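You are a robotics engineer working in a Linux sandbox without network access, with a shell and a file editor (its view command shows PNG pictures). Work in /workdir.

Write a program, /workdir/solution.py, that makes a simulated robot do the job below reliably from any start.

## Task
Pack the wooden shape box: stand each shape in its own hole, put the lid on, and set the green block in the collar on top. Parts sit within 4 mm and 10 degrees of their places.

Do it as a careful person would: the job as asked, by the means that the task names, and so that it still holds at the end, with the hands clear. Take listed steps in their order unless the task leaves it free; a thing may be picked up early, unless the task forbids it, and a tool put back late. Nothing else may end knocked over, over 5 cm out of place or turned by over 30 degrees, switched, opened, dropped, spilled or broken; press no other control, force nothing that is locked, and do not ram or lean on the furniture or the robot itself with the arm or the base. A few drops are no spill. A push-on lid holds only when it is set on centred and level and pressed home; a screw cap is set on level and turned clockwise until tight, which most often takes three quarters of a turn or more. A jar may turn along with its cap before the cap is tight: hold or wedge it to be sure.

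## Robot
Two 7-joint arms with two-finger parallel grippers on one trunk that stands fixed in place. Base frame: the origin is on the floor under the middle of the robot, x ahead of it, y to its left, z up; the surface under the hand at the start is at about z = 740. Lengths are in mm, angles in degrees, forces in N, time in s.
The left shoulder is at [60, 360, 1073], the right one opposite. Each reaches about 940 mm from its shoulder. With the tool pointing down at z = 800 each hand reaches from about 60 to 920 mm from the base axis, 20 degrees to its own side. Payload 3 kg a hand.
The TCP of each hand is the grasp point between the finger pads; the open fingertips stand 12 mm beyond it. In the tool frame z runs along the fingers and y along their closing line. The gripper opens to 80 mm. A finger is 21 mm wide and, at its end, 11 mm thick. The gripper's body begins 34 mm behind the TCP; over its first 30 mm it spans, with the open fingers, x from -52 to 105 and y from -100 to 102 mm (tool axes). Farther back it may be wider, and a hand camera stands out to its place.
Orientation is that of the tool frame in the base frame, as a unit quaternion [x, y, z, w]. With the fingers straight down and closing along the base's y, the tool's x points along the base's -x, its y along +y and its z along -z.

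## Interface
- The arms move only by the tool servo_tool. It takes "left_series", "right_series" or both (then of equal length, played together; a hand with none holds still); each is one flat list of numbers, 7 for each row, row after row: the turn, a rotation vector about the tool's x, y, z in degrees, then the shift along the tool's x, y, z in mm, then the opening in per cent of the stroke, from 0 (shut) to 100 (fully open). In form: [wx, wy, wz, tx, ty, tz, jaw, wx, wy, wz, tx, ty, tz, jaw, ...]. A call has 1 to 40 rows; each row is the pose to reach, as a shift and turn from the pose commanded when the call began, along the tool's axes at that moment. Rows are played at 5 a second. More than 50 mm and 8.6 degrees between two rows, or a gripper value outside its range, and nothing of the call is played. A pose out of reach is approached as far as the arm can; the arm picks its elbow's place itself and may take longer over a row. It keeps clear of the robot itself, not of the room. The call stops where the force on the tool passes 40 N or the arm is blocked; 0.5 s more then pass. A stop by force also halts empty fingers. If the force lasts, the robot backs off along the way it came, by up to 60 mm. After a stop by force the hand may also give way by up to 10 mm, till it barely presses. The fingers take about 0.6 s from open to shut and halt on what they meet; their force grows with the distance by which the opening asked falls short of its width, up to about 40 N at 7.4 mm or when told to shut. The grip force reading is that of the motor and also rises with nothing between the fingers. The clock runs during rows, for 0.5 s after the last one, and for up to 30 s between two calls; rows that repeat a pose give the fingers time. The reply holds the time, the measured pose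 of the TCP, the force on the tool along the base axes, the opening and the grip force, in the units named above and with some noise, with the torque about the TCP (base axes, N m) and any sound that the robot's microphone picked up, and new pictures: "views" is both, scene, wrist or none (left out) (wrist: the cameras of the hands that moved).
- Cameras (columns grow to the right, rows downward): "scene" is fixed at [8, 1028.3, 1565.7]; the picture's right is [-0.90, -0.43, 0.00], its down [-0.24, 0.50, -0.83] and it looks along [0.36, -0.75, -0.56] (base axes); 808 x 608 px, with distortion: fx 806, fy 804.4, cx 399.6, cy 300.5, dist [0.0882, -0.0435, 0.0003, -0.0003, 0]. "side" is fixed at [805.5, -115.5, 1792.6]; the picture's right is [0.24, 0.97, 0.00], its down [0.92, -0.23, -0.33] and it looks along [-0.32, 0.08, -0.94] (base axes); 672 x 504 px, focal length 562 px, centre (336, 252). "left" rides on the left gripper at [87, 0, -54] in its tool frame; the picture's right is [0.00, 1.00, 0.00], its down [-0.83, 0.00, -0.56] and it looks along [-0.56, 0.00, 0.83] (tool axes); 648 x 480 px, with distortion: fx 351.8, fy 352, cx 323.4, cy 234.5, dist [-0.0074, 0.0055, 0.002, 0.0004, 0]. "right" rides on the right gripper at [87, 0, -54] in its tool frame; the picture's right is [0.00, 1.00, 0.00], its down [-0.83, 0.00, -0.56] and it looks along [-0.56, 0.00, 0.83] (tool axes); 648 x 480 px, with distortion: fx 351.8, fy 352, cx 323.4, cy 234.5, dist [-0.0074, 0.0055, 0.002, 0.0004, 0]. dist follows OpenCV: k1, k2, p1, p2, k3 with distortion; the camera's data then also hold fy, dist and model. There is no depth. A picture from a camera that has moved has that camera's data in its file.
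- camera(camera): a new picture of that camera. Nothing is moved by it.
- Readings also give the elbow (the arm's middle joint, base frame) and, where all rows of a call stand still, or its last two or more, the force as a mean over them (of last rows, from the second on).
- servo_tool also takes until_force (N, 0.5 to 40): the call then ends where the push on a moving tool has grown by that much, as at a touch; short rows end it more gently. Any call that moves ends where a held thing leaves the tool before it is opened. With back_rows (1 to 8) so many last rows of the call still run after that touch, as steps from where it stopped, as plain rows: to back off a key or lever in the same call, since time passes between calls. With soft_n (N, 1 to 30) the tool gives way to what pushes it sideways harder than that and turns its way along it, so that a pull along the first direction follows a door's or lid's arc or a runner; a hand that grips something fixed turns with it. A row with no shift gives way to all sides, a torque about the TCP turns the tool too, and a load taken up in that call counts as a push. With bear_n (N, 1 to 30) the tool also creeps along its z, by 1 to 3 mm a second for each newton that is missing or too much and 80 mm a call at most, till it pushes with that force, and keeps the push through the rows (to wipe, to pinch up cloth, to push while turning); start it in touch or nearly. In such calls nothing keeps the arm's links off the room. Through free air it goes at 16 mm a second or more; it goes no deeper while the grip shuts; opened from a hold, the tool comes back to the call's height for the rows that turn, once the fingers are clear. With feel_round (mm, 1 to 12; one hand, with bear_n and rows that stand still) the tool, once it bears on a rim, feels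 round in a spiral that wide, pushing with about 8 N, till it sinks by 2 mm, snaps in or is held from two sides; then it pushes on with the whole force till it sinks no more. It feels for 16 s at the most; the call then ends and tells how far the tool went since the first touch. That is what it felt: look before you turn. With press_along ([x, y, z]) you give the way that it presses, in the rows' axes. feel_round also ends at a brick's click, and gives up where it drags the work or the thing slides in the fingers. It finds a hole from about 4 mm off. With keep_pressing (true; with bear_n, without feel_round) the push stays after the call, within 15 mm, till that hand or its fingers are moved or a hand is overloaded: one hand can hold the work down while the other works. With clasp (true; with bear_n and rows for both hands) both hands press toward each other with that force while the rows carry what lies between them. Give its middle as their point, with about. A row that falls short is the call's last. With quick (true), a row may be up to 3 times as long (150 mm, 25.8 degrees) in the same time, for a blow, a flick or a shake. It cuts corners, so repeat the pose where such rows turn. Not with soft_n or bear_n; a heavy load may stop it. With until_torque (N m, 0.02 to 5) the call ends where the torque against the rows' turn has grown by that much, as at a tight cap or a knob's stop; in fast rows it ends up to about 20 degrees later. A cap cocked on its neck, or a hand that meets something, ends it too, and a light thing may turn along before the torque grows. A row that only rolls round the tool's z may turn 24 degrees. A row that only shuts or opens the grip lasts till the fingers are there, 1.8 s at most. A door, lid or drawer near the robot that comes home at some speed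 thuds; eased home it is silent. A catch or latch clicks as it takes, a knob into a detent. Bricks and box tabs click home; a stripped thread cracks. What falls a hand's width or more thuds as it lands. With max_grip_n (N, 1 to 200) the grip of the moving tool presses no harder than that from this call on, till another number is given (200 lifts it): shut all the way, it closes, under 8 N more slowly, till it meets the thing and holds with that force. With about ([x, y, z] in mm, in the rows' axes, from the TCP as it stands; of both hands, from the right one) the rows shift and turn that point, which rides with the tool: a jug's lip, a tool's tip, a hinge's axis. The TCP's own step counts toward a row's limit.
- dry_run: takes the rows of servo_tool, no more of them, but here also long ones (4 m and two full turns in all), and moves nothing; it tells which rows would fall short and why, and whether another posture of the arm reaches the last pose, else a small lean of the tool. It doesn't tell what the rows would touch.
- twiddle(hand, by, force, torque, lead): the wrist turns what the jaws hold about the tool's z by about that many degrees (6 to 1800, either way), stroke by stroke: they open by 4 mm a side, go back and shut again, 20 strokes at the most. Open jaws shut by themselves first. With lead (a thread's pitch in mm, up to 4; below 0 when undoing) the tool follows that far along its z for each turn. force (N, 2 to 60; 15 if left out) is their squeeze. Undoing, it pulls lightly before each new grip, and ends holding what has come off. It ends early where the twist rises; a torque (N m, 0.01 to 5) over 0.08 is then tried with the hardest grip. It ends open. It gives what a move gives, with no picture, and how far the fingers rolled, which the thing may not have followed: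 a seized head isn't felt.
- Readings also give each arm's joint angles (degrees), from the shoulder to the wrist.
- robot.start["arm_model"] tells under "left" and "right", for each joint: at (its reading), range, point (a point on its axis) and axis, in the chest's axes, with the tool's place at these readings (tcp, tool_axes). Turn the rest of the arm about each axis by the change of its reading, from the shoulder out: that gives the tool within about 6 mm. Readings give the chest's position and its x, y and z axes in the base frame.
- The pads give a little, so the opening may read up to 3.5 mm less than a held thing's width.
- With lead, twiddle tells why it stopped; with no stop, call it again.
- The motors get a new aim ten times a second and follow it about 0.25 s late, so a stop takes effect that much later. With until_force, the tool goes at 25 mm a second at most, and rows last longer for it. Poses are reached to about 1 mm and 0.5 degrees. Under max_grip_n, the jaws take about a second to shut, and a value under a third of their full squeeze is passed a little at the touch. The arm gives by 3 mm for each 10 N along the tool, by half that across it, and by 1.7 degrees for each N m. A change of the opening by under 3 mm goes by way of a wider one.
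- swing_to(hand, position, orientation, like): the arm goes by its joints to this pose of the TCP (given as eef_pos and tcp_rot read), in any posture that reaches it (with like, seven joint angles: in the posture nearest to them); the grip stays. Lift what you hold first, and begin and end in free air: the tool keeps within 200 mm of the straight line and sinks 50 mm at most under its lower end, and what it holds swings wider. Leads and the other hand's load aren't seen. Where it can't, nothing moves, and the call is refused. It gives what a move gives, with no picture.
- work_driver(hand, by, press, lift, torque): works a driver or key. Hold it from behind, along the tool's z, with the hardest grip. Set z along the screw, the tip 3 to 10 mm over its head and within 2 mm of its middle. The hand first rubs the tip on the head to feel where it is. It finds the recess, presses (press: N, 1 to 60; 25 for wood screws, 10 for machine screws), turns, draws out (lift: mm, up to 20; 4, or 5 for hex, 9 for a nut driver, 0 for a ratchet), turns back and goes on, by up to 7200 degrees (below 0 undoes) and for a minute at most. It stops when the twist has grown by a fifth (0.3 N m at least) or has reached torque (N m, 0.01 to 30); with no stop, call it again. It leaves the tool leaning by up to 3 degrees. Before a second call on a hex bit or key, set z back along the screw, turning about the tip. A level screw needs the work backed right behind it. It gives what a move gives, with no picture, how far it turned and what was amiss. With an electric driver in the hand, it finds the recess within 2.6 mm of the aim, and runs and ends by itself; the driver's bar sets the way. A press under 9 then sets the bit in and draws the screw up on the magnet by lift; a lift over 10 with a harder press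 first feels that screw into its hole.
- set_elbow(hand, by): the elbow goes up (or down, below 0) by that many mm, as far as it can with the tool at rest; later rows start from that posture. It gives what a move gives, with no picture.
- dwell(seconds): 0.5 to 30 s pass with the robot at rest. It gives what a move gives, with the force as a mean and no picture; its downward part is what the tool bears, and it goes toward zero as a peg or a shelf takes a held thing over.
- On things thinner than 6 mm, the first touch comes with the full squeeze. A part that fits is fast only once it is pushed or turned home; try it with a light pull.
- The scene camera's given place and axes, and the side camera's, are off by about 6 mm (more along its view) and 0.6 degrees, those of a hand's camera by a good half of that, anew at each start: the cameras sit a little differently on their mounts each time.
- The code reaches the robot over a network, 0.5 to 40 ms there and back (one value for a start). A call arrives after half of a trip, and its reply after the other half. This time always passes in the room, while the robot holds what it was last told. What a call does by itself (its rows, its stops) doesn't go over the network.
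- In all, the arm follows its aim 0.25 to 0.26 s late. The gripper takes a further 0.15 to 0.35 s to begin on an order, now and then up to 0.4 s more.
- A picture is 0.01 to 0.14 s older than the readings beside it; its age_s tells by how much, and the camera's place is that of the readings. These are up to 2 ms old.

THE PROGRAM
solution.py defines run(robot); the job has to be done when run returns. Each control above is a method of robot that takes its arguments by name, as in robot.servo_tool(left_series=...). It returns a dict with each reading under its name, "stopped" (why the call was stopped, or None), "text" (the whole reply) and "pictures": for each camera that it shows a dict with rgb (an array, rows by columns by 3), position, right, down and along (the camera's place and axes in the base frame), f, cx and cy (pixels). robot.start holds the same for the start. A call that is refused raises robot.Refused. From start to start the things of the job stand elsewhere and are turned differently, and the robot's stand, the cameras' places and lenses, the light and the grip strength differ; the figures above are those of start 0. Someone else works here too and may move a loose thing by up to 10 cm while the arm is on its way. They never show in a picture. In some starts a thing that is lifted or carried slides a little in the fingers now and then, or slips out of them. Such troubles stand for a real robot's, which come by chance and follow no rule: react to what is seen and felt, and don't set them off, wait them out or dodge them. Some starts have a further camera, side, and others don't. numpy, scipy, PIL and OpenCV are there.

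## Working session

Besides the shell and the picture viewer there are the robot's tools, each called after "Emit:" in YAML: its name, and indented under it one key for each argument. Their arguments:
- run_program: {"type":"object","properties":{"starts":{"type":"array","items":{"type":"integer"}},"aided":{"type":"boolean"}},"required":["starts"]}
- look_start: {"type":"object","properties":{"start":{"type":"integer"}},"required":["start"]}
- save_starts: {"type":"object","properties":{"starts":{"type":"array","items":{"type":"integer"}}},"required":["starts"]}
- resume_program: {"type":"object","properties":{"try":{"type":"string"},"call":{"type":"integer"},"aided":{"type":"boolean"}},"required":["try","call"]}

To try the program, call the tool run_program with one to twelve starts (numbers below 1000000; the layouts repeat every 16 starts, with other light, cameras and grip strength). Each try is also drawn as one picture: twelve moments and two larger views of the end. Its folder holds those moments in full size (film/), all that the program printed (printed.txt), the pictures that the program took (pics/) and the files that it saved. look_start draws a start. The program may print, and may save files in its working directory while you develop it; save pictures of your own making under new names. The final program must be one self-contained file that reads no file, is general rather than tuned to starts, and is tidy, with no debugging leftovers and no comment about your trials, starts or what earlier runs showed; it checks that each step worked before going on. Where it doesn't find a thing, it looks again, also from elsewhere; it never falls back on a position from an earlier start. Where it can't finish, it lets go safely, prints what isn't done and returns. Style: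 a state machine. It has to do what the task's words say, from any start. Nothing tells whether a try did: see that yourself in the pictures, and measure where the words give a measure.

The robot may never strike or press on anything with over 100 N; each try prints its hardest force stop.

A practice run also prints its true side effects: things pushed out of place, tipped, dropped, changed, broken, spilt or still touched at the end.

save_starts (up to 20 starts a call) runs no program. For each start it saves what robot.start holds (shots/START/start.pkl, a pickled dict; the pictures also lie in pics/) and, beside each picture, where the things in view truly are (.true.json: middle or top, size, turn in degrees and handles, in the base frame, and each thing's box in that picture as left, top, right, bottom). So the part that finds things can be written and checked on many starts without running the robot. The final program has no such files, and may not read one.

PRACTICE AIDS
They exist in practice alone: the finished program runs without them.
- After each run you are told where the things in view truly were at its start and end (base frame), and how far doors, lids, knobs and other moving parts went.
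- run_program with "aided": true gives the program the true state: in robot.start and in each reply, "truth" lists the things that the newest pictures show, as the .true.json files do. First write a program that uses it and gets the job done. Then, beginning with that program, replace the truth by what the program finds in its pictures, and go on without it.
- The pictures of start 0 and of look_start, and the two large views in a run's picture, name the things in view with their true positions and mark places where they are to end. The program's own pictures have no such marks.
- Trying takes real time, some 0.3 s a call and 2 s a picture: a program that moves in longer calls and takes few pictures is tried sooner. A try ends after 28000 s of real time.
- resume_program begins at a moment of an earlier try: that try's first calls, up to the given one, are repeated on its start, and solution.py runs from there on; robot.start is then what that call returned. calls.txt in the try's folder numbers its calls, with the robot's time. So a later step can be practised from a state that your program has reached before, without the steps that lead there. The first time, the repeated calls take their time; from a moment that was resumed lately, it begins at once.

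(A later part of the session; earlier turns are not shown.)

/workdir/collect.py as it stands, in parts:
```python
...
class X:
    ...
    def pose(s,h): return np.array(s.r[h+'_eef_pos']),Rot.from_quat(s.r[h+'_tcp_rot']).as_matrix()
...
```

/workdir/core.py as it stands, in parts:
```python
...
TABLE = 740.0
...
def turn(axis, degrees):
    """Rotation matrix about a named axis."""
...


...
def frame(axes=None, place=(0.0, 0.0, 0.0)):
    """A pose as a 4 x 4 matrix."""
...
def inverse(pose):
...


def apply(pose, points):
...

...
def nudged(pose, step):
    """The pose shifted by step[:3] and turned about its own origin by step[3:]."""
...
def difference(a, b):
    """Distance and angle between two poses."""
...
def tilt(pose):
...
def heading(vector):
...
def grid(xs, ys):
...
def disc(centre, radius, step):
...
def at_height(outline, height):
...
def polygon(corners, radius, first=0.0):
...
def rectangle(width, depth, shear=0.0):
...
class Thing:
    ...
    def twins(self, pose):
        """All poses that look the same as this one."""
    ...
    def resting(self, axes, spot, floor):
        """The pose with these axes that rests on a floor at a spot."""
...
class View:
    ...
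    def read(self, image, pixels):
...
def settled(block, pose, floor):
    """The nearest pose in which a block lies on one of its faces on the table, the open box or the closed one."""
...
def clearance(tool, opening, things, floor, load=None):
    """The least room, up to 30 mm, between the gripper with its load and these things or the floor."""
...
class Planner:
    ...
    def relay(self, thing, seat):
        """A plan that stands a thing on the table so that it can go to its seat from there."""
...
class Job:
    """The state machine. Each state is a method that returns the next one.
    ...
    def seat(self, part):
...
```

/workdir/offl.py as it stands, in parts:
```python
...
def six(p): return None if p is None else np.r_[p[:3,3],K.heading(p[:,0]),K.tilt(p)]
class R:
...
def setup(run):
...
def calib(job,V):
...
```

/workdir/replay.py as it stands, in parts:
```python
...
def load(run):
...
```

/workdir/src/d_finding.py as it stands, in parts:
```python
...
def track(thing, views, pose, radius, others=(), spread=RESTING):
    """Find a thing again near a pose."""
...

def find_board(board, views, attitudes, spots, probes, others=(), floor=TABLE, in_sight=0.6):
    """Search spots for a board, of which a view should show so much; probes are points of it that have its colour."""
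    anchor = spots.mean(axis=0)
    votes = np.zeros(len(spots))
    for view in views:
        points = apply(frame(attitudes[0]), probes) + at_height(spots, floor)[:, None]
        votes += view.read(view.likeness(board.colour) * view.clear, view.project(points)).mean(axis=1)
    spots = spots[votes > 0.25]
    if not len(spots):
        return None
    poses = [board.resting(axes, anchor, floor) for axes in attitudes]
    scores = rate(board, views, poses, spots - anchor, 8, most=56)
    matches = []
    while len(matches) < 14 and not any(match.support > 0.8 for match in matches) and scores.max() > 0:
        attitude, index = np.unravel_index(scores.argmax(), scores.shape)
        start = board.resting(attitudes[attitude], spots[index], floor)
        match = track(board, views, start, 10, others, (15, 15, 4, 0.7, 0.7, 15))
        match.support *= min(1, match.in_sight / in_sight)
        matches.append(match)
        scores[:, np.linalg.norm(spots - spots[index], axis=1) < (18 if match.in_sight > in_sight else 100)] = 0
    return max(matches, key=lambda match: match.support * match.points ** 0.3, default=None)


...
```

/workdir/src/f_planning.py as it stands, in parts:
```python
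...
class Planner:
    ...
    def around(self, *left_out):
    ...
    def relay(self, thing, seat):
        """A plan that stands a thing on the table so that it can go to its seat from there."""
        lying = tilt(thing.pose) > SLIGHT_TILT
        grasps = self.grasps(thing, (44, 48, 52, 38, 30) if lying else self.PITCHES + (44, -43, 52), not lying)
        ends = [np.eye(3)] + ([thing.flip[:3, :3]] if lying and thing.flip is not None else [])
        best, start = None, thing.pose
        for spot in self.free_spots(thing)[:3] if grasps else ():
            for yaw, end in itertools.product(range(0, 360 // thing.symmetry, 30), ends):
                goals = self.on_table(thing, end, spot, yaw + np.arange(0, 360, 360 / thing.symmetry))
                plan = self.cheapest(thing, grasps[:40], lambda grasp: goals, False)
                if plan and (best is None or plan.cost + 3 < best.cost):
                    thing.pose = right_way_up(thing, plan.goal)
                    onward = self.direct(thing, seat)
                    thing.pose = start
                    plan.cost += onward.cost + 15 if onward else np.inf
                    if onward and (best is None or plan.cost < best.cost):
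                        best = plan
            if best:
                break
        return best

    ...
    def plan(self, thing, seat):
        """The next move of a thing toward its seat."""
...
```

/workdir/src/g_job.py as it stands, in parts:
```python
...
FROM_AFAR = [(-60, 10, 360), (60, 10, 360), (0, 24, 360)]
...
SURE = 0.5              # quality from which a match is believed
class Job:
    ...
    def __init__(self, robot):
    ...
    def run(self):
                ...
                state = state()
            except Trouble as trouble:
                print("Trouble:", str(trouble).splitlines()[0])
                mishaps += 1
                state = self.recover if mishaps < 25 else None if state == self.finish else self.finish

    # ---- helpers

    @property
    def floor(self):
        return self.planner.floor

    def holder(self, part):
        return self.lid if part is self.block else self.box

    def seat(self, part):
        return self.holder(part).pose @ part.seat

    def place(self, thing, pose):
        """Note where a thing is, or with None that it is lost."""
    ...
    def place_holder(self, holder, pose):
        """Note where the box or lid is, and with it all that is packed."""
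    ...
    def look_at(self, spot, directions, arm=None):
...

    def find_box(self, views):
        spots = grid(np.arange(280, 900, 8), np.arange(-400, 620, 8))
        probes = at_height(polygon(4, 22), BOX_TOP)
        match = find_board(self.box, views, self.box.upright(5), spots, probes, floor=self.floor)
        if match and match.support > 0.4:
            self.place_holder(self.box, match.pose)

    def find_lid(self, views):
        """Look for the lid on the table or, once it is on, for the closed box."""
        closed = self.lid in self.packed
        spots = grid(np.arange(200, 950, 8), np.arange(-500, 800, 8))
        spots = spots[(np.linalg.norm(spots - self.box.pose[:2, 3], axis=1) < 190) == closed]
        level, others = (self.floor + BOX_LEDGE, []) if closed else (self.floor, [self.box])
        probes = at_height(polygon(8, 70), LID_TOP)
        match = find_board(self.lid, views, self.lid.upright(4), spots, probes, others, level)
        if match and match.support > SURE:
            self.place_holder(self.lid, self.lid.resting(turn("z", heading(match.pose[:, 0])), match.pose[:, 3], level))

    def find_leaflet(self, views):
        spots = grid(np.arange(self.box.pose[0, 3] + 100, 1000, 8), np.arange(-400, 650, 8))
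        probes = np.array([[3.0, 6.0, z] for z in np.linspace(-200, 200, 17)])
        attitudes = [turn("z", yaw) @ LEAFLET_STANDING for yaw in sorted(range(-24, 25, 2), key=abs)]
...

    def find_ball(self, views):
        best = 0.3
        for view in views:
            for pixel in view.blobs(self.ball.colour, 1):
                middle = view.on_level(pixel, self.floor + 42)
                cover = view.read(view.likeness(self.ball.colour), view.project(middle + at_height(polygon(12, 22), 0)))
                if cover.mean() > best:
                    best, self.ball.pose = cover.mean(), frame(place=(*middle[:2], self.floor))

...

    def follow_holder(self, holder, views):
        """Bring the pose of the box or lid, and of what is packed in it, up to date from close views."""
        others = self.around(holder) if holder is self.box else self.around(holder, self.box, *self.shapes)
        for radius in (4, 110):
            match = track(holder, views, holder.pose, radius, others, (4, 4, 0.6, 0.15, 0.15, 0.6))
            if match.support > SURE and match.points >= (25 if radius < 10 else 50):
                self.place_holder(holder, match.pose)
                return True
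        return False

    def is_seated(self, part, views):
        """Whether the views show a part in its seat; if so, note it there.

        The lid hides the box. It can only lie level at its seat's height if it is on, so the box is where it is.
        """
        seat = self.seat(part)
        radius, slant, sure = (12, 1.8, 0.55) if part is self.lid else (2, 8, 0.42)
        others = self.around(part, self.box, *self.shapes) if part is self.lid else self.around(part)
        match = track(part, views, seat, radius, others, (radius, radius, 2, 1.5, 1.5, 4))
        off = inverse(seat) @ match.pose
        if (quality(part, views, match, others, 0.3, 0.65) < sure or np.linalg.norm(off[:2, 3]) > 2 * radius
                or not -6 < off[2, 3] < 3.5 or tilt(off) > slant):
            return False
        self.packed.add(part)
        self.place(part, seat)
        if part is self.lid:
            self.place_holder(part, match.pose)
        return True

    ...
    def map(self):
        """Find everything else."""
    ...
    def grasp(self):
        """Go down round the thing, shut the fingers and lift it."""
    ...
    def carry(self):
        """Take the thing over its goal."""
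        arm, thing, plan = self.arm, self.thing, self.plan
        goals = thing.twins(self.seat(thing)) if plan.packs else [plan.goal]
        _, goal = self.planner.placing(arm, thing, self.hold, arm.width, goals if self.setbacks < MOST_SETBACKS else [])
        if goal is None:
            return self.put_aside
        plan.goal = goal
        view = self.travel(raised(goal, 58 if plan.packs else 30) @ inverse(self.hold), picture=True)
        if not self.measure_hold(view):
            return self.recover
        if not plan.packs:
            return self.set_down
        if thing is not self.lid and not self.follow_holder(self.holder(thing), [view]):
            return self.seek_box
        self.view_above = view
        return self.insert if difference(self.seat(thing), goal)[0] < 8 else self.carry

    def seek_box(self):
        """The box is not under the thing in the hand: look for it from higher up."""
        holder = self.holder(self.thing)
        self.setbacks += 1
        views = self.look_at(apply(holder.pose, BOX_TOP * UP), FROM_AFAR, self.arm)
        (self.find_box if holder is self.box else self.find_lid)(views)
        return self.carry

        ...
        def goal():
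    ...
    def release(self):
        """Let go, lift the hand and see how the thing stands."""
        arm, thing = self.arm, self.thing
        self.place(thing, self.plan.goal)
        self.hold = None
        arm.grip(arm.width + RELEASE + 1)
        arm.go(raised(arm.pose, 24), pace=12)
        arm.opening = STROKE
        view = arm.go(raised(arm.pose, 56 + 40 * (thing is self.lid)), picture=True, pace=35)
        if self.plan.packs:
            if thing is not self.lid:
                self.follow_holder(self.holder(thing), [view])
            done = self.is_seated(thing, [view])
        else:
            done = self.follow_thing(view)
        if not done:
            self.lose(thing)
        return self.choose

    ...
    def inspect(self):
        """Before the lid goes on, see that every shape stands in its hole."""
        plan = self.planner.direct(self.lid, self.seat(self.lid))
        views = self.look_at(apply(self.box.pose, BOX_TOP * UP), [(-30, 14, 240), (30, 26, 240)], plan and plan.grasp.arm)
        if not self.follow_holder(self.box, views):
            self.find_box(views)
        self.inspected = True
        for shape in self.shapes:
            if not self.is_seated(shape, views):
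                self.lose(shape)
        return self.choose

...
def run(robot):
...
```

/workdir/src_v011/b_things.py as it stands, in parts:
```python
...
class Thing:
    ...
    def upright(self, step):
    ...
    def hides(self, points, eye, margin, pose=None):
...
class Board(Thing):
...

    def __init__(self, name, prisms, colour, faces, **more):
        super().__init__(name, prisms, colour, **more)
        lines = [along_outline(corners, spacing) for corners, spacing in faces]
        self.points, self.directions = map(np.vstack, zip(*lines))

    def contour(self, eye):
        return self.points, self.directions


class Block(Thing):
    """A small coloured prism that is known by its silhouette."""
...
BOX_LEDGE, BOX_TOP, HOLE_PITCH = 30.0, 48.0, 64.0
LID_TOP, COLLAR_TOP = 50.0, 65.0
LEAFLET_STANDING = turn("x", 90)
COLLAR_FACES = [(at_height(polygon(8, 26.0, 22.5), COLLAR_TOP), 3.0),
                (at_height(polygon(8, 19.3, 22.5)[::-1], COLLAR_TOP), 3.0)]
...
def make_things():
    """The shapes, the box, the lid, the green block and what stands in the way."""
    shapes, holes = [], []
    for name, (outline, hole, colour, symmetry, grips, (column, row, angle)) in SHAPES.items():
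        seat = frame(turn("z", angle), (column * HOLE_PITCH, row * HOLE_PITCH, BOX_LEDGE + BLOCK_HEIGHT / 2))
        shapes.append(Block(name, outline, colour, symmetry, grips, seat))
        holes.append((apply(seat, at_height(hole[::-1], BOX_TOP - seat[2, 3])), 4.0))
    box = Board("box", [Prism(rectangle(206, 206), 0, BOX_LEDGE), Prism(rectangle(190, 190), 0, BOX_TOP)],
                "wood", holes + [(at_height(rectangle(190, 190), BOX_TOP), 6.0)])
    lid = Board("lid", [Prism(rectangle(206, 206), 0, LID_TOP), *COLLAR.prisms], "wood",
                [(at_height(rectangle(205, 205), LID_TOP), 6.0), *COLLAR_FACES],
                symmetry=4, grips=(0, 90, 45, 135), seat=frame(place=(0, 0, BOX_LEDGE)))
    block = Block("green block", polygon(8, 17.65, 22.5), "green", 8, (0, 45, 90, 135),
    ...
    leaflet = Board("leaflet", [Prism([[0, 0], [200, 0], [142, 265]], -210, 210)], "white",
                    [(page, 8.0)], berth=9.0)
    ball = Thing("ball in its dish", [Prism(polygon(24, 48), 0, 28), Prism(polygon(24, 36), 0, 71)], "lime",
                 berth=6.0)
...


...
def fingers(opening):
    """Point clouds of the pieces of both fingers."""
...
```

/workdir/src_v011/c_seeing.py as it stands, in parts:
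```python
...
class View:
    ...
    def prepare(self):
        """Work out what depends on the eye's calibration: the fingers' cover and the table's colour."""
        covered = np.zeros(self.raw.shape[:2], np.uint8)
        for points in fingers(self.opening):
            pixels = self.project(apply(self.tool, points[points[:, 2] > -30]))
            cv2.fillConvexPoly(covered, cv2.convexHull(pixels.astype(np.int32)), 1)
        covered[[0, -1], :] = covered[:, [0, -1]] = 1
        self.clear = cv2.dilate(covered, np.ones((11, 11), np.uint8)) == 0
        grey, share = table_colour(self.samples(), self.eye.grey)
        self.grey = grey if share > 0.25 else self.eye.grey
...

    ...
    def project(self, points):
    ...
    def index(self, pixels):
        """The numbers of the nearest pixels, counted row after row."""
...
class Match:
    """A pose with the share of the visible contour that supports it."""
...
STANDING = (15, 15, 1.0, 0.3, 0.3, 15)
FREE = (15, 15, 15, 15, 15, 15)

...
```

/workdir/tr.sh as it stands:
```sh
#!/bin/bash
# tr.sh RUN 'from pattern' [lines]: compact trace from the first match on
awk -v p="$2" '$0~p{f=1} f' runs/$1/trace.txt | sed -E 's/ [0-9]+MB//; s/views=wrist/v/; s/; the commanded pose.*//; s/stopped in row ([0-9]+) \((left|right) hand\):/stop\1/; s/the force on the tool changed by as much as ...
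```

Emit:
run_program:
  starts: [65,66,69,70,75]
  aided: true

```text
start 65: the program ran to its end; ended at 679 s after 248 calls; force stops 0; side effects: none; picture: runs/013_start65/film.png
truly, at the start (base frame, mm): square shape middle [369.0, -191.0, 760.0], turned 112.0 degrees; oval shape middle [622.0, 26.0, 760.0], turned -177.0 degrees; hexagon shape middle [624.0, -192.0, 760.0], turned -46.0 degrees; rectangle shape middle [673.0, -7.0, 760.0], turned 178.0 degrees; diamond shape middle [542.0, -179.0, 760.0], turned 6.0 degrees; star shape middle [799.0, -65.0, 760.0], turned 127.0 degrees; parallelogram shape middle [721.0, -92.0, 760.0], turned 157.0 degrees; clover shape middle [775.0, -250.0, 760.0], turned -62.0 degrees; shape box lid middle [506.0, 477.0, 772.0], turned 133.0 degrees; top block middle [564.0, -8.0, 760.0], turned -20.0 degrees; shape box middle [595.0, 175.0, 764.0], turned -90.0 degrees; battery pack middle [710.0, -330.0, 749.0], turned -84.0 degrees; face plate middle [565.0, -415.0, 748.0], turned -89.0 degrees; rumble motor middle [695.0, -405.0, 751.0], turned -90.0 degrees; brass thumb nut middle [750.0, -405.0, 748.0], turned -90.0 degrees; shape set leaflet middle [879.0, 239.0, 873.0], turned -95.0 degrees
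truly, at the end (base frame, mm): square shape middle [531.0, 240.0, 790.0], turned 110.0 degrees; oval shape middle [532.0, 176.0, 790.0], turned 179.0 degrees; hexagon shape middle [532.0, 111.0, 790.0], turned 90.0 degrees; rectangle shape middle [594.0, 239.0, 790.0], turned -90.0 degrees; diamond shape middle [595.0, 112.0, 790.0], turned -177.0 degrees; star shape middle [657.0, 237.0, 790.0], turned 125.0 degrees; parallelogram shape middle [660.0, 174.0, 790.0], turned 91.0 degrees; clover shape middle [658.0, 112.0, 790.0], turned 45.0 degrees; shape box lid middle [595.0, 176.0, 802.0], turned 90.0 degrees; top block middle [595.0, 175.0, 840.0], turned 90.0 degrees; face plate middle [565.0, -415.0, 748.0], turned -89.0 degrees; rumble motor middle [695.0, -460.0, 751.0], turned -90.0 degrees; console case middle [598.0, -715.0, 761.0], turned -90.0 degrees; joystick module middle [700.0, -520.0, 758.0], turned -78.0 degrees; rumble motor middle [695.0, -405.0, 751.0], turned -90.0 degrees
Trouble: dropped
The lid slipped out of the fingers.
The box is packed.

start 66: the program ran to its end; ended at 497 s after 193 calls; force stops 0; side effects: none; picture: runs/013_start66/film.png
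truly, at the start (base frame, mm): square shape middle [508.0, -149.0, 760.0], turned 94.0 degrees; oval shape middle [397.0, 170.0, 760.0], turned 145.0 degrees; hexagon shape middle [730.0, -139.0, 760.0], turned 6.0 degrees; rectangle shape middle [753.0, 115.0, 760.0], turned -112.0 degrees; diamond shape middle [653.0, -78.0, 760.0], turned -41.0 degrees; star shape middle [436.0, 3.0, 760.0], turned -99.0 degrees; parallelogram shape middle [540.0, -64.0, 760.0], turned -151.0 degrees; clover shape middle [331.0, -148.0, 760.0], turned -75.0 degrees; shape box lid middle [590.0, 473.0, 772.0], turned 61.0 degrees; top block middle [674.0, 8.0, 760.0], turned -74.0 degrees; shape box middle [595.0, 175.0, 764.0], turned -90.0 degrees; battery pack middle [710.0, -330.0, 749.0], turned -84.0 degrees; tennis ball middle [830.0, -305.0, 777.0], turned 81.0 degrees; rumble motor middle [695.0, -405.0, 751.0], turned -90.0 degrees; face plate middle [565.0, -415.0, 748.0], turned -89.0 degrees; odds dish middle [830.0, -305.0, 753.0], turned 81.0 degrees
truly, at the end (base frame, mm): square shape middle [530.0, 239.0, 790.0], turned -70.0 degrees; hexagon shape middle [532.0, 111.0, 790.0], turned 150.0 degrees; rectangle shape middle [594.0, 238.0, 790.0], turned -90.0 degrees; diamond shape middle [594.0, 111.0, 790.0], turned -180.0 degrees; star shape middle [657.0, 238.0, 790.0], turned 126.0 degrees; parallelogram shape middle [660.0, 175.0, 790.0], turned -90.0 degrees; clover shape middle [659.0, 111.0, 790.0], turned -44.0 degrees; shape box lid middle [595.0, 175.0, 802.0], turned 0.0 degrees; top block middle [595.0, 175.0, 840.0], turned -1.0 degrees; face plate middle [565.0, -415.0, 748.0], turned -89.0 degrees; rumble motor middle [695.0, -460.0,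 751.0], turned -90.0 degrees; console case middle [598.0, -715.0, 761.0], turned -90.0 degrees; rumble motor middle [695.0, -405.0, 751.0], turned -90.0 degrees; joystick module middle [700.0, -520.0, 758.0], turned -78.0 degrees
Trouble: dropped
The lid slipped out of the fingers.
The box is packed.

start 69: the program ran to its end; ended at 756 s after 285 calls; force stops 0; side effects: none; picture: runs/013_start69/film.png
truly, at the start (base frame, mm): square shape middle [763.0, -146.0, 760.0], turned 136.0 degrees; oval shape middle [694.0, -318.0, 760.0], turned -45.0 degrees; hexagon shape middle [663.0, -241.0, 760.0], turned -37.0 degrees; rectangle shape middle [704.0, -130.0, 760.0], turned -28.0 degrees; diamond shape middle [533.0, -94.0, 760.0], turned -19.0 degrees; star shape middle [770.0, -243.0, 760.0], turned 126.0 degrees; parallelogram shape middle [805.0, 35.0, 760.0], turned 27.0 degrees; clover shape middle [574.0, -190.0, 760.0], turned -159.0 degrees; shape box lid middle [608.0, 393.0, 772.0], turned 31.0 degrees; top block middle [529.0, -300.0, 760.0], turned -23.0 degrees; shape box middle [645.0, 75.0, 764.0], turned -90.0 degrees; battery pack middle [760.0, -430.0, 749.0], turned -84.0 degrees; rumble motor middle [745.0, -505.0, 751.0], turned -90.0 degrees
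truly, at the end (base frame, mm): square shape middle [582.0, 139.0, 790.0], turned 20.0 degrees; oval shape middle [582.0, 75.0, 790.0], turned -1.0 degrees; hexagon shape middle [580.0, 10.0, 790.0], turned 30.0 degrees; rectangle shape middle [646.0, 139.0, 790.0], turned -90.0 degrees; diamond shape middle [645.0, 12.0, 790.0], turned -1.0 degrees; star shape middle [708.0, 137.0, 790.0], turned -162.0 degrees; parallelogram shape middle [708.0, 75.0, 790.0], turned 89.0 degrees; clover shape middle [710.0, 11.0, 790.0], turned -46.0 degrees; shape box lid middle [644.0, 76.0, 802.0], turned 0.0 degrees; top block middle [645.0, 76.0, 840.0], turned 90.0 degrees; face plate middle [615.0, -515.0, 748.0], turned -89.0 degrees
Trouble: dropped
The lid slipped out of the fingers.
The box is packed.

start 70: the program ran to its end; ended at 657 s after 250 calls; force stops 0; side effects: none; picture: runs/013_start70/film.png
truly, at the start (base frame, mm): square shape middle [700.0, -279.0, 760.0], turned -146.0 degrees; oval shape middle [591.0, -203.0, 760.0], turned 63.0 degrees; hexagon shape middle [485.0, -225.0, 760.0], turned -169.0 degrees; rectangle shape middle [606.0, -315.0, 760.0], turned -38.0 degrees; diamond shape middle [691.0, -149.0, 760.0], turned 69.0 degrees; star shape middle [463.0, -387.0, 760.0], turned -107.0 degrees; parallelogram shape middle [776.0, -370.0, 760.0], turned -136.0 degrees; clover shape middle [404.0, 45.0, 760.0], turned -117.0 degrees; shape box lid middle [574.0, 331.0, 772.0], turned 137.0 degrees; top block middle [346.0, -164.0, 760.0], turned 18.0 degrees; shape box middle [595.0, 25.0, 764.0], turned -90.0 degrees; shape set leaflet middle [841.0, 83.0, 873.0], turned -92.0 degrees; face plate middle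 [565.0, -565.0, 748.0], turned -89.0 degrees; battery pack middle [710.0, -480.0, 749.0], turned -84.0 degrees
truly, at the end (base frame, mm): square shape middle [532.0, 88.0, 790.0], turned 110.0 degrees; oval shape middle [531.0, 25.0, 790.0], turned 1.0 degrees; hexagon shape middle [531.0, -40.0, 790.0], turned -90.0 degrees; rectangle shape middle [595.0, 89.0, 790.0], turned -90.0 degrees; diamond shape middle [594.0, -39.0, 790.0], turned -180.0 degrees; star shape middle [660.0, 90.0, 790.0], turned -17.0 degrees; parallelogram shape middle [659.0, 24.0, 790.0], turned -88.0 degrees; clover shape middle [659.0, -39.0, 790.0], turned -135.0 degrees; shape box lid middle [596.0, 25.0, 802.0], turned 90.0 degrees; top block middle [595.0, 25.0, 840.0], turned 90.0 degrees; face plate middle [565.0, -565.0, 748.0], turned -89.0 degrees; folded orange shorts middle [444.0, 761.0, 762.0], turned -89.0 degrees; folded orange shorts middle [449.0, 770.0, 747.0], turned -91.0 degrees; rumble motor middle [695.0, -555.0, 751.0], turned -90.0 degrees; battery pack middle [710.0, -480.0, 749.0], turned -84.0 degrees; rumble motor middle [695.0, -610.0, 751.0], turned -90.0 degrees
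Trouble: dropped
The star slipped out of the fingers.
Trouble: dropped
The green block slipped out of the fingers.
The box is packed.

start 75: the program ran to its end; ended at 518 s after 205 calls; force stops 0; side effects: none; picture: runs/013_start75/film.png
truly, at the start (base frame, mm): square shape middle [756.0, -6.0, 760.0], turned 11.0 degrees; oval shape middle [752.0, -103.0, 760.0], turned 163.0 degrees; hexagon shape middle [532.0, -174.0, 760.0], turned 72.0 degrees; rectangle shape middle [349.0, -112.0, 760.0], turned 14.0 degrees; diamond shape middle [657.0, -141.0, 760.0], turned -8.0 degrees; star shape middle [472.0, -248.0, 760.0], turned -31.0 degrees; parallelogram shape middle [489.0, -373.0, 760.0], turned 79.0 degrees; clover shape middle [550.0, -338.0, 760.0], turned 100.0 degrees; shape box lid middle [576.0, 327.0, 772.0], turned 135.0 degrees; top block middle [610.0, -225.0, 760.0], turned -27.0 degrees; shape box middle [595.0, 25.0, 764.0], turned -90.0 degrees; face plate middle [565.0, -565.0, 748.0], turned -89.0 degrees; battery pack middle [710.0, -480.0, 749.0], turned -84.0 degrees; shape set leaflet middle [903.0, -1.0, 873.0], turned -85.0 degrees
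truly, at the end (base frame, mm): square shape middle [531.0, 90.0, 790.0], turned 20.0 degrees; oval shape middle [531.0, 24.0, 790.0], turned 179.0 degrees; hexagon shape middle [530.0, -38.0, 790.0], turned 90.0 degrees; rectangle shape middle [595.0, 89.0, 790.0], turned -90.0 degrees; diamond shape middle [596.0, -39.0, 790.0], turned -1.0 degrees; star shape middle [662.0, 88.0, 790.0], turned -91.0 degrees; parallelogram shape middle [659.0, 25.0, 790.0], turned 91.0 degrees; clover shape middle [659.0, -39.0, 790.0], turned 135.0 degrees; shape box lid middle [594.0, 24.0, 802.0], turned 0.0 degrees; top block middle [593.0, 24.0, 840.0], turned 136.0 degrees; face plate middle [565.0, -565.0, 748.0], turned -89.0 degrees; folded orange shorts middle [444.0, 761.0, 762.0], turned -89.0 degrees; folded orange shorts middle [449.0, 770.0, 747.0], turned -91.0 degrees; rumble motor middle [695.0, -555.0, 751.0], turned -90.0 degrees; battery pack middle [710.0, -480.0, 749.0], turned -84.0 degrees; rumble motor middle [695.0, -610.0, 751.0], turned -90.0 degrees
Trouble: dropped
The star slipped out of the fingers.
Trouble: dropped
The green block slipped out of the fingers.
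The box is packed.
```

```bash
cd /workdir && awk '/plan diamond right TABLE 0.04/{f=1} f' runs/012_start67/trace.txt | sed -E 's/ [0-9]+MB//; s/views=wrist/v/; s/; the commanded pose.*//; s/stopped in row ([0-9]+) \((left|right) hand\):/stop\1/; s/the force on the tool changed by as much as was asked/touch/; s/\.0\b//g; s/, /,/g' | head -28 | cut -c1-130
```

```text
  plan diamond right TABLE 0.04 pick [454,-118,756,165,0,0] put [440,-120,756,180,-0,0] w 38.56 51.56
LOOK diamond 135s
  #166 r 447.8 [455.9,-119.9,840.1] w 51.6 F [-0.5,0.1,0] v 
  thing True q 0.55 sup 0.55 n 64 [463.34,-120.77,755.84,74.57,90]
  plan diamond right TABLE 0.02 pick [454,-118,756,165,0,0] put [440,-120,756,180,-0,0] w 38.56 51.56
GRASP diamond 139s
  #167 r 453.1 [452.2,-117.1,786.4] w 51.6 F [0.1,-0.3,-0.2] v 
  #168 r 456.3 [453.8,-117.9,755.5] w 51.6 F [0.4,-0.7,-0.4] until_force=6 
  #169 r 457.8 [454.2,-117.6,755.5] w 30.4 F [-0.2,0.2,-0.1] 
  #170 r 460.1 [453.4,-118.4,839.8] w 30.4 F [-0.4,-0.2,-0.3] v 
  hold 0.98 moved [-0.3,-0,-3.3,13.6,0.1,0.3]
CARRY diamond 140s
PUT_ASIDE diamond 140s
CARRY diamond 141s
  #172 r 468.6 [459.3,-122.3,866.4] w 30.4 F [0.2,0.6,1] 
  #174 r 471.4 [459.4,-123,785] w 30.4 F [-0.3,0,-0.3] v 
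  hold 1 moved [-1.1,-0.2,4,-0.4,-0,1.1]
SET_DOWN diamond 142s
  #175 r 474.1 [458.8,-122.5,759.9] w 30.4 F [0.7,-0.1,1.6] until_force=4 stop10 touch
RELEASE diamond 142s
  #176 r 475.6 [458.8,-122.5,760] w 38.5 F [-1.3,0,-0.9] 
  #177 r 477.2 [458.5,-122.4,784.7] w 38.5 F [0.8,-0.5,0.6] 
  #178 r 478.7 [458.8,-122.4,841] w 80.2 F [0.3,0,0.2] v 
  thing False q 0.33 sup 0.33 n 64 [447.41,-121.31,759.8,29.72,0]
CHOOSE diamond 142s
SEARCH diamond 142s
  #180 r 481.4 [410.1,-111.9,922.4] w 80.2 F [-0.5,-0.3,0.2] v 
  #182 r 486.2 [448.7,-160.6,921] w 80.2 F [-0.4,-1,-0.4] v 
```

```bash
cd /workdir && export OMP_NUM_THREADS=1 && cat > t23.py <<'E'
from offl import *
L=pickle.load(open('layouts.pkl','rb'))
st=pickle.load(open('runs/012_start67/rec.pkl','rb'))[0][2]
for c in st['pictures'].values(): c['rgb']=np.zeros((4,4,3))
job=K.Job(R(st)); P=job.planner; P.is_bare=lambda *a: True
for t in (job.box,job.lid): t.pose=L[3][t.name]
job.leaflet.pose=K.frame(K.LEAFLET_STANDING,(800,175,740))
def lying(b,yaw,spin,xy): return K.settled(b,K.frame(K.turn('z',yaw)@K.turn('y',90)@K.turn('z',spin),(*xy,755)),740)
for b in job.blocks:
    o=[];t0=time.time()
    for spin in (3,48,93):
        for yaw in (0,90,180,-120):
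            b.pose=lying(b,yaw,spin,(460,-120)); p=P.relay(b,job.box.pose@b.seat if b is not job.block else job.box.pose@job.lid.seat@b.seat)
            o.append('--' if p is None else '%2.0f'%p.cost)
        o.append('|')
    b.pose=None
    print(b.name[:7].ljust(8),*o,'%.0fs'%(time.time()-t0),flush=True)
E
python3 t23.py
```

```text
star     52 53 52 52 | 52 53 52 52 | 52 53 52 52 | 26s
paralle  53 54 -- -- | 53 54 -- -- | 55 57 -- -- | 19s
clover   49 50 49 50 | 49 50 49 50 | 49 50 49 50 | 14s
rectang  55 56 55 56 | 51 52 51 52 | 51 52 51 52 | 18s
diamond  51 52 51 52 | 51 52 51 52 | 51 52 51 52 | 20s
square   51 52 51 52 | 51 52 51 52 | 51 52 51 52 | 22s
oval     49 50 49 50 | 49 50 50 51 | -- 53 -- 52 | 22s
hexagon  -- -- -- -- | -- -- -- -- | -- -- -- -- | 26s
green b  -- -- -- -- | -- -- -- -- | -- -- -- -- | 26s
```

```bash
cd /workdir && python3 - <<'E'
def sub(f,a,b):
    s=open(f).read(); assert s.count(a)==1,(f,a,s.count(a)); open(f,'w').write(s.replace(a,b))
G='src/g_job.py'; D='src/d_finding.py'; F='src/f_planning.py'
sub(F,'''        grasps = self.grasps(thing, (44, 48, 52, 38, 30) if lying else self.PITCHES + (44, -43, 52), not lying)
        ends = [np.eye(3)] + ([thing.flip[:3, :3]] if lying and thing.flip is not None else [])
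        best, start = None, thing.pose
''','''        ends = [np.eye(3)] + ([thing.flip[:3, :3]] if lying and thing.flip is not None else [])
        best, start = None, thing.pose
        changes = [thing.resting(end, (0, 0), self.floor) @ inverse(start) for end in ends]
        pitches = (47, 44, 51) if tilt(start) > 80 else self.PITCHES + (44, -43, 52)
        grasps = [grasp for grasp in self.grasps(thing, pitches, askew=not lying)
                  if any(clearance(change @ grasp.tool, grasp.width, [], self.floor) > -1 for change in changes)]
''')
sub(G,'''        goals = thing.twins(self.seat(thing)) if plan.packs else [plan.goal]
''','''        if plan.packs:
            goals = thing.twins(self.seat(thing))
        else:
            goals = [thing.resting(plan.goal[:3, :3] @ turn("z", spin), plan.goal[:, 3], self.floor)
                     for spin in (0, 12, -12, 24, -24)]
''')
sub(G,'''        self.place(thing, self.plan.goal)
        self.hold = None
''','''        self.place(thing, self.plan.goal if tilt(self.plan.goal) < 5 else settled(thing, self.plan.goal, self.floor))
        self.hold = None
''')
E
python3 build.py; OMP_NUM_THREADS=1 python3 t23.py;  for s in 65 66 69 70 75; do echo "== $s"; ./tr.sh 013_start$s 'SABOTAGE' 400 | grep -E 'SABO|tumbled|located|False|DOUBT|ASIDE|SEEK|slanting|SET_DOWN' | uniq | cut -c1-110| head -24; done
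```

```text
star     53 54 53 54 | 53 54 53 54 | 53 54 53 54 | 28s
paralle  53 54 70 57 | 53 54 70 57 | 55 56 72 59 | 15s
clover   49 50 49 50 | 51 52 51 52 | 49 50 49 50 | 13s
rectang  55 56 55 56 | 51 52 51 52 | 51 52 51 52 | 21s
diamond  51 52 51 52 | 51 52 51 52 | 51 52 51 52 | 20s
square   52 54 52 53 | 52 54 52 53 | 52 54 52 53 | 15s
oval     49 50 49 50 | 49 50 50 51 | 51 52 51 52 | 13s
hexagon  51 52 51 52 | 51 52 51 52 | 51 52 51 52 | 16s
green b  51 52 51 52 | 51 52 51 52 | 51 52 51 52 | 21s
== 65
SABOTAGE moved rectangle [30.84,-21.72,0,0,0,-0.64]
SABOTAGE box [15.69,-86.8,0,0,0,-8.73]
  holder False [610.54,88.25,739.77,-98.92,0.11]
SEEK_BOX diamond 94s
SABOTAGE box [-11.86,-28,0,0,0,-15.82]
  holder False [583.16,146.88,739.9,-106.04,0.02]
SEEK_BOX hexagon 114s
SABOTAGE moved star [-58.31,-7.2,0,0,0,8.18]
SABOTAGE drop lid 11 16
  holder False [594.96,174.8,739.47,-90.23,0.22]
  seated lid False q 0.00 sup 0.06 n 677 [6.1,-2.3,-1.3,0.3,2.8]
  slanting 0.92 1 [584.33,249.47,778.27,10.06,16.68]
  located True [584,249,778,10,17] truth (196,[580,258,809],99,17)
SET_DOWN lid 163s
== 66
SABOTAGE moved star [-41.3,54.84,0,0,0,-12.06]
SABOTAGE moved hexagon [26.71,70.53,0,0,0,-11.97]
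SABOTAGE drop lid 14 15
  holder False [594.94,174.72,739.67,-90.14,0.07]
  located True [595,175,770,-90,0] truth (170,[595,175,802],0,0)
== 69
SABOTAGE moved clover [53.94,-54.33,0,0,0,19.13]
SABOTAGE moved diamond [83.43,34.67,0,0,0,4.48]
SABOTAGE box [-55.09,1.62,0,0,0,6.89]
  holder False [589.74,76.73,739.36,-83.05,0.15]
SEEK_BOX parallelogram 110s
  holder False [589.74,76.73,739.36,-83.05,0.15]
SEEK_BOX parallelogram 120s
  holder False [589.74,76.73,739.36,-83.05,0.15]
SEEK_BOX parallelogram 128s
PUT_ASIDE parallelogram 134s
SET_DOWN parallelogram 134s
  holder False [589.74,76.73,739.36,-83.05,0.15]
SEEK_BOX parallelogram 137s
SABOTAGE moved lid [-6.57,-70.36,0,0,0,-15.99]
  thing False q 0.00 sup 0.01 n 188 [594.46,317.34,739.81,12.85,0]
  seated lid False q 0.04 sup 0.22 n 435 [6.2,5.9,-2.8,-0.1,1.5]
  located True [608,393,740,31,0] truth (217,[608,393,772],31,0)
SABOTAGE drop lid 13 16
  holder False [644.88,75.25,739.79,-89.82,0.21]
  seated lid False q 0.01 sup 0.08 n 696 [-7.3,4.1,-1.8,-0.2,1.7]
  slanting 0.91 1 [635.08,118.13,788.57,7.13,21]
  located True [635,118,789,7,21] truth (237,[630,129,819],7,21)
SET_DOWN lid 184s
== 70
SABOTAGE drop star 30 32
  seated star False q 0.20 sup 0.20 n 132 [2.3,-0.2,0.8,-13.3,0.4]
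  tumbled 0.9 [662.08,87.4,808.1,125.72,0.65]
  located True [662,87,808,126,1] truth (68,[661,89,808],54,0)
SABOTAGE box [26.12,-28.1,0,0,0,17.08]
SABOTAGE moved clover [-56.03,-24.17,0,0,0,12.8]
SABOTAGE box [33.42,53.22,0,0,0,-8.77]
  holder False [628.41,78.26,740.13,-98.74,0.09]
SEEK_BOX clover 164s
SABOTAGE moved rectangle [18.02,65.01,0,0,0,-10.14]
SABOTAGE drop green block 9 21
  seated green block False q 0.00 sup 0.00 n 2 [0.5,-1.3,0,-9.8,0.1]
  located True [436,-97,760,26,0] truth (228,[435,-97,760],-20,0)
== 75
SABOTAGE drop star 20 21
  located True [659,89,790,-90,0] truth (50,[662,88,790],-91,0)
SABOTAGE box [26.12,-28.1,0,0,0,17.08]
SABOTAGE moved clover [-56.03,-24.17,0,0,0,12.8]
SABOTAGE box [33.42,53.22,0,0,0,-8.77]
SABOTAGE moved rectangle [18.02,65.01,0,0,0,-10.14]
SABOTAGE drop green block 13 30
  seated green block False q 0.16 sup 0.26 n 34 [1.6,-0.9,-0.1,-6.5,0.7]
  located True [601,-128,760,34,0] truth (186,[602,-128,760],33,0)
```

```bash
cd /workdir && grep -n -A4 SEEK_BOX runs/013_start69/trace.txt | cut -c1-80 | head -5; C=$(grep -A3 -m1 SEEK_BOX runs/013_start69/trace.txt | grep -oE '#[0-9]+' | tr -d '#' | tr '\n' ' '); echo $C; python3 pic.py runs/013_start69 $C
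```

```text
270:SEEK_BOX parallelogram 110s 320MB
271-  #156 l 408.1 [582.3, 153.7, 1049.0] w 22.0 F [1.1, 0.3, 0.1] views=wrist 
272-  #158 l 413.5 [529.5, 35.0, 1049.1] w 22.0 F [0.3, -0.1, -1.0] views=wrist 
273-  #160 l 417.5 [580.3, 82.6, 1059.0] w 22.0 F [-0.4, -0.2, 0.0] views=wrist 
274-CARRY parallelogram 119s 320MB
156 158 160
```

View /workdir/v/a.png

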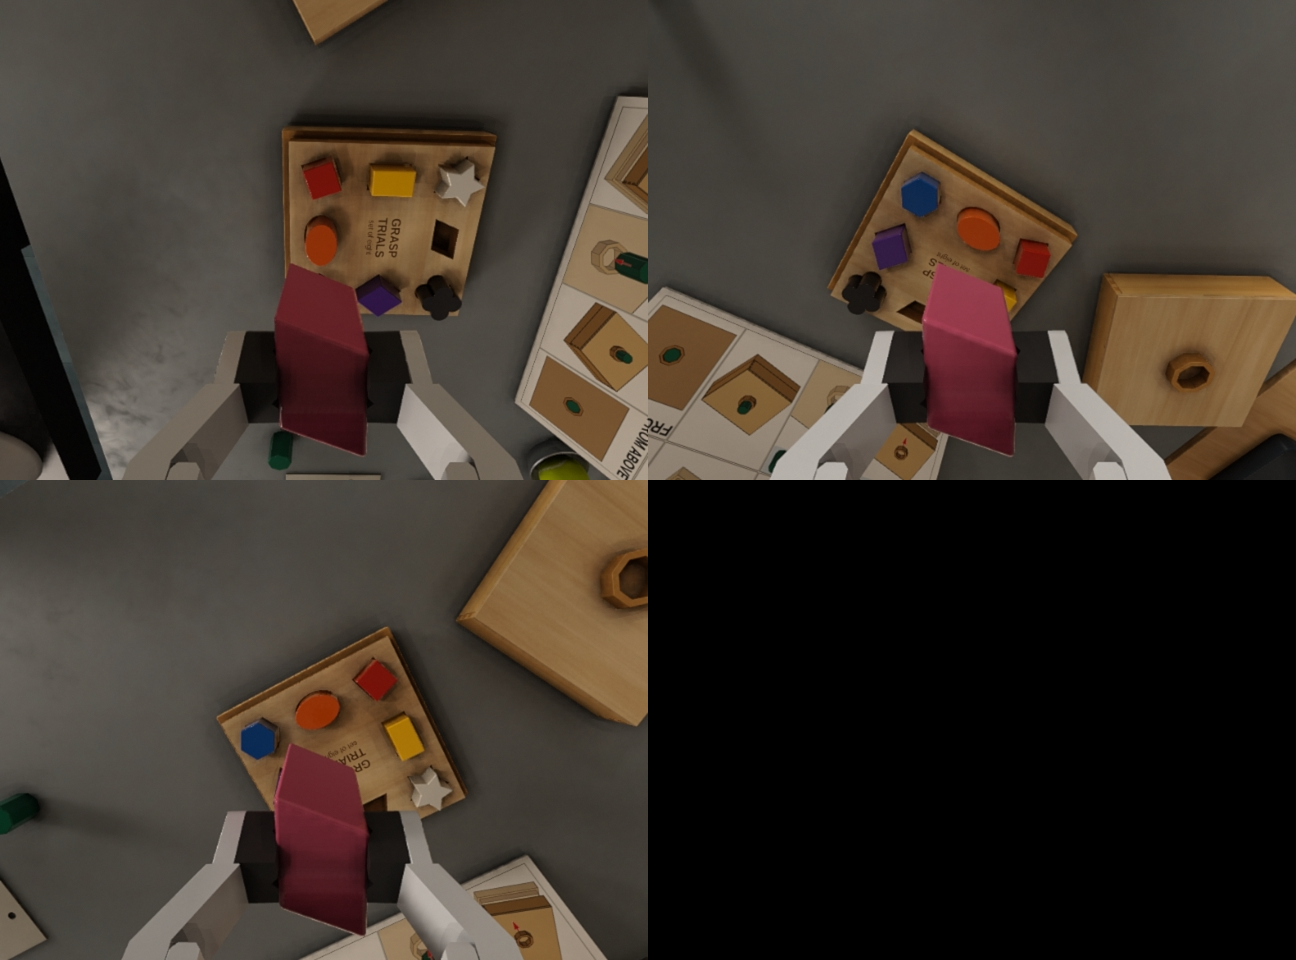

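```bash
cd /workdir && python3 - <<'E'
def sub(f,a,b):
    s=open(f).read(); assert s.count(a)==1,(f,a,s.count(a)); open(f,'w').write(s.replace(a,b))
G='src/g_job.py'; D='src/d_finding.py'; F='src/f_planning.py'; B='src/b_things.py'; C='src/c_seeing.py'
sub(B,'''    def __init__(self, name, prisms, colour, faces, **more):
        super().__init__(name, prisms, colour, **more)
''','''    def __init__(self, name, prisms, colour, faces, probes=None, **more):
        super().__init__(name, prisms, colour, **more)
        self.probes = probes        # points that surely have its colour
        self.contents = []          # blocks that stand in their seats in it
''')
sub(B,'''        return self.points, self.directions


class Block''','''        free = np.ones(len(self.points), bool)
        for block in self.contents:
            free &= ~block.hides(self.points, eye, 2.5, block.seat)
        return self.points[free], self.directions[free]


class Block''')
sub(B,'''"wood", holes + [(at_height(rectangle(190, 190), BOX_TOP), 6.0)])''','''"wood", holes + [(at_height(rectangle(190, 190), BOX_TOP), 6.0)], at_height(polygon(4, 22), BOX_TOP))''')
sub(B,'''*COLLAR_FACES],
''','''*COLLAR_FACES], at_height(polygon(8, 70), LID_TOP),
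''')
sub(B,'''[(page, 8.0)], berth=9.0)''','''[(page, 8.0)], np.linspace((3, 6, -200), (3, 6, 200), 17), berth=9.0)''')
sub(D,'''def find_board(board, views, attitudes, spots, probes, others=(), floor=TABLE, in_sight=0.6):
    """Search spots for a board, of which a view should show so much; probes are points of it that have its colour."""
''','''def find_board(board, views, attitudes, spots, floor, others=(), in_sight=0.6):
    """Search spots on a floor for a board, of which a view should show so much."""
''')
sub(D,'apply(frame(attitudes[0]), probes)','apply(frame(attitudes[0]), board.probes)')
sub(D,'''    spots = spots[votes > 0.25]
    if not len(spots):
        return None
''','''    spots, nothing = spots[votes > 0.25], Match(np.eye(4), 0.0, 0, 0.0)
    if not len(spots):
        return nothing
''')
sub(D,'match.points ** 0.3, default=None)','match.points ** 0.3, default=nothing)')
s=open(G).read()
i=s.index('    def find_box(self'); j=s.index('    def find_ball(self')
s=s[:i]+'''    def find_box(self, views):
        spots = grid(np.arange(280, 900, 8), np.arange(-400, 620, 8))
        match = find_board(self.box, views, self.box.upright(5), spots, self.floor)
        if match.support > 0.4:
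            self.place(self.box, match.pose)

    def find_lid(self, views):
        spots = grid(np.arange(200, 950, 8), np.arange(-500, 800, 8))
        spots = spots[np.linalg.norm(spots - self.box.pose[:2, 3], axis=1) > 190]
        match = find_board(self.lid, views, self.lid.upright(4), spots, self.floor, [self.box])
        if match.support > SURE and tilt(match.pose) < 3 and abs(match.pose[2, 3] - self.floor) < 12:
            self.place(self.lid, self.lid.resting(turn("z", heading(match.pose[:, 0])), match.pose[:, 3], self.floor))

    def find_leaflet(self, views):
        spots = grid(np.arange(self.box.pose[0, 3] + 100, 1000, 8), np.arange(-400, 650, 8))
        attitudes = [turn("z", yaw) @ LEAFLET_STANDING for yaw in sorted(range(-24, 25, 2), key=abs)]
        match = find_board(self.leaflet, views, attitudes, spots, self.floor, self.around(self.leaflet), 0.25)
        if match.support > 0.3:
            self.leaflet.pose = match.pose

'''+s[j:]
i=s.index('    def follow_holder(self'); j=s.index('    def is_seated(self')
s=s[:i]+'''    def follow_holder(self, holder, views):
        """Find the box or the lid on it again, where it was or where it may have been moved; tell whether it was."""
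        holder.contents = [block for block in self.blocks if block in self.packed and self.holder(block) is holder]
        others, pose = self.around(self.box, *self.packed), holder.pose
        match = track(holder, views, pose, 4, others, HOLDER)
        if match.support < 0.55 or match.points < 25:
            attitudes = [turn("z", angle) @ pose[:3, :3] for angle in sorted(range(-44, 45, 4), key=abs)]
            level = self.floor + (holder is self.lid) * BOX_LEDGE
            match = find_board(holder, views, attitudes, disc(pose[:, 3], 130, 8), level, others, 0.4)
            if match.support < 0.65 or match.points < 40:
                return False
        self.place_holder(holder, match.pose)
        return True

'''+s[j:]
open(G,'w').write(s)
sub(C,'''FREE = (15''','''HOLDER = (4, 4, 0.6, 0.15, 0.15, 0.6)
FREE = (15''')
sub(G,'''        (self.find_box if holder is self.box else self.find_lid)(views)
''','''        for view in views:
            view.cover(apply(self.hold, self.thing.corners))
        self.follow_holder(holder, views)
''')
sub(G,'''        if not self.follow_holder(self.box, views):
            self.find_box(views)
''','''        if not self.follow_holder(self.box, views):
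            self.follow_holder(self.box, self.look_at(self.box.pose[:3, 3], FROM_AFAR, self.arm))
''')
sub(C,'''        covered = np.zeros(self.raw.shape[:2], np.uint8)
        for points in fingers(self.opening):
            pixels = self.project(apply(self.tool, points[points[:, 2] > -30]))
            cv2.fillConvexPoly(covered, cv2.convexHull(pixels.astype(np.int32)), 1)
        covered[[0, -1], :] = covered[:, [0, -1]] = 1
        self.clear = cv2.dilate(covered, np.ones((11, 11), np.uint8)) == 0
''','''        self.clear = np.pad(np.ones(self.size[::-1] - 12, bool), 6)
        for points in fingers(self.opening):
            self.cover(points[points[:, 2] > -30])
''')
sub(C,'''    @property
    def camera(self):''','''    def cover(self, points):
        """Leave out of account what lies behind a convex body that rides with the tool."""
        covered = np.zeros(self.clear.shape, np.uint8)
        cv2.fillConvexPoly(covered, cv2.convexHull(self.project(apply(self.tool, points)).astype(np.int32)), 1)
        self.clear &= cv2.dilate(covered, np.ones((11, 11), np.uint8)) == 0

    @property
    def camera(self):''')
E
python3 build.py; export OMP_NUM_THREADS=1; cat > t24.py <<'E'
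"""moved-box search on recorded views: carry views and inspect views with a falsified belief"""
from offl import *
from multiprocessing import Pool
L=pickle.load(open('layouts.pkl','rb'))
def one(run):
    n=int(run.split('start')[1]); job,V=setup(run); calib(job,V); true=job.box.pose.copy(); rng=np.random.default_rng(n)
    job.lid.pose=L[n%16]['lid']; o=[]; last=None; st=None; names={p.name:p for p in job.parts}; t0=time.process_time(); prev=''
    for l in open(run+'/trace.txt'):
        m=re.match(r'\s*#(\d+) .*wrist',l)
        if m: last=int(m.group(1))
        m=re.match(r'([A-Z_]+) (.*?) ?\d+s',l)
        if m: st,cur=m.groups()
        m=re.match(r'  seated (.*) True',l)
        if m: job.packed.add(names[m.group(1)])
        if 'holder True' in l and st in('CARRY','INSPECT','CONFIRM'):
            vs=[V[k] for k in sorted(V) if k<=last][-2 if st=='INSPECT' else -1:]
            job.box.pose=true.copy(); h=job.box
            if job.lid in job.packed: h=job.lid; job.lid.pose=job.seat(job.lid)
            job.place_holder(h,h.pose); t=h.pose.copy()
            near=K.track(h,vs,t,4,[],K.HOLDER); ok=job.follow_holder(h,vs); d0=K.difference(h.pose,t)[0]
            a=rng.uniform(0,6.28); job.place_holder(h,K.nudged(t,np.array([np.cos(a),np.sin(a),0,0,0,0])*rng.uniform(8,40)+(0,0,0,0,0,rng.uniform(-25,25))))
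            r=job.follow_holder(h,vs); d=min((K.difference(q,t) for q in h.twins(h.pose)),key=lambda d:d[1])
            o.append(('' if ok and d0<3 else 'NEAR%s%.0f:'%(ok,d0))+('-' if not r else '+' if d[0]<4 and d[1]<1.5 else 'BAD%.0f/%.0f'%d))
    print(run,*o,'%.0fs'%(time.process_time()-t0),flush=True)
cv2.setNumThreads(1)
with Pool(2) as p: p.map(one,['runs/010_start49','runs/010_start43','runs/011_start50','runs/011_start55','runs/011_start56','runs/011_start61','runs/011_start62','runs/010_start37'],1)
job,V=setup('runs/013_start69'); calib(job,V); job.packed=set(job.shapes)-{job.shapes[1]}; job.place_holder(job.box,K.nudged(job.box.pose,np.array([-55,2,0,0,0,7.])))
print(job.follow_holder(job.box,[V[156],V[158],V[160]]),six(job.box.pose))
E
timeout 570 python3 t24.py
```

```text
runs/010_start43 + + + + + + + + + + 14s
runs/010_start49 + - + + + NEARFalse0:- - - + + + 36s
runs/011_start50 + + + + + + NEARFalse0:- + + + 27s
runs/011_start55 - + + + + + + + + + 17s
runs/011_start56 + - - + - + + + + + 27s
runs/011_start61 + + + - + - NEARFalse0:- - + + 28s
runs/011_start62 - + + + + + - + + + 21s
runs/010_start37 - + + - + + - + + + 20s
True [644.91  75.25 739.7  -89.85   0.47]
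```

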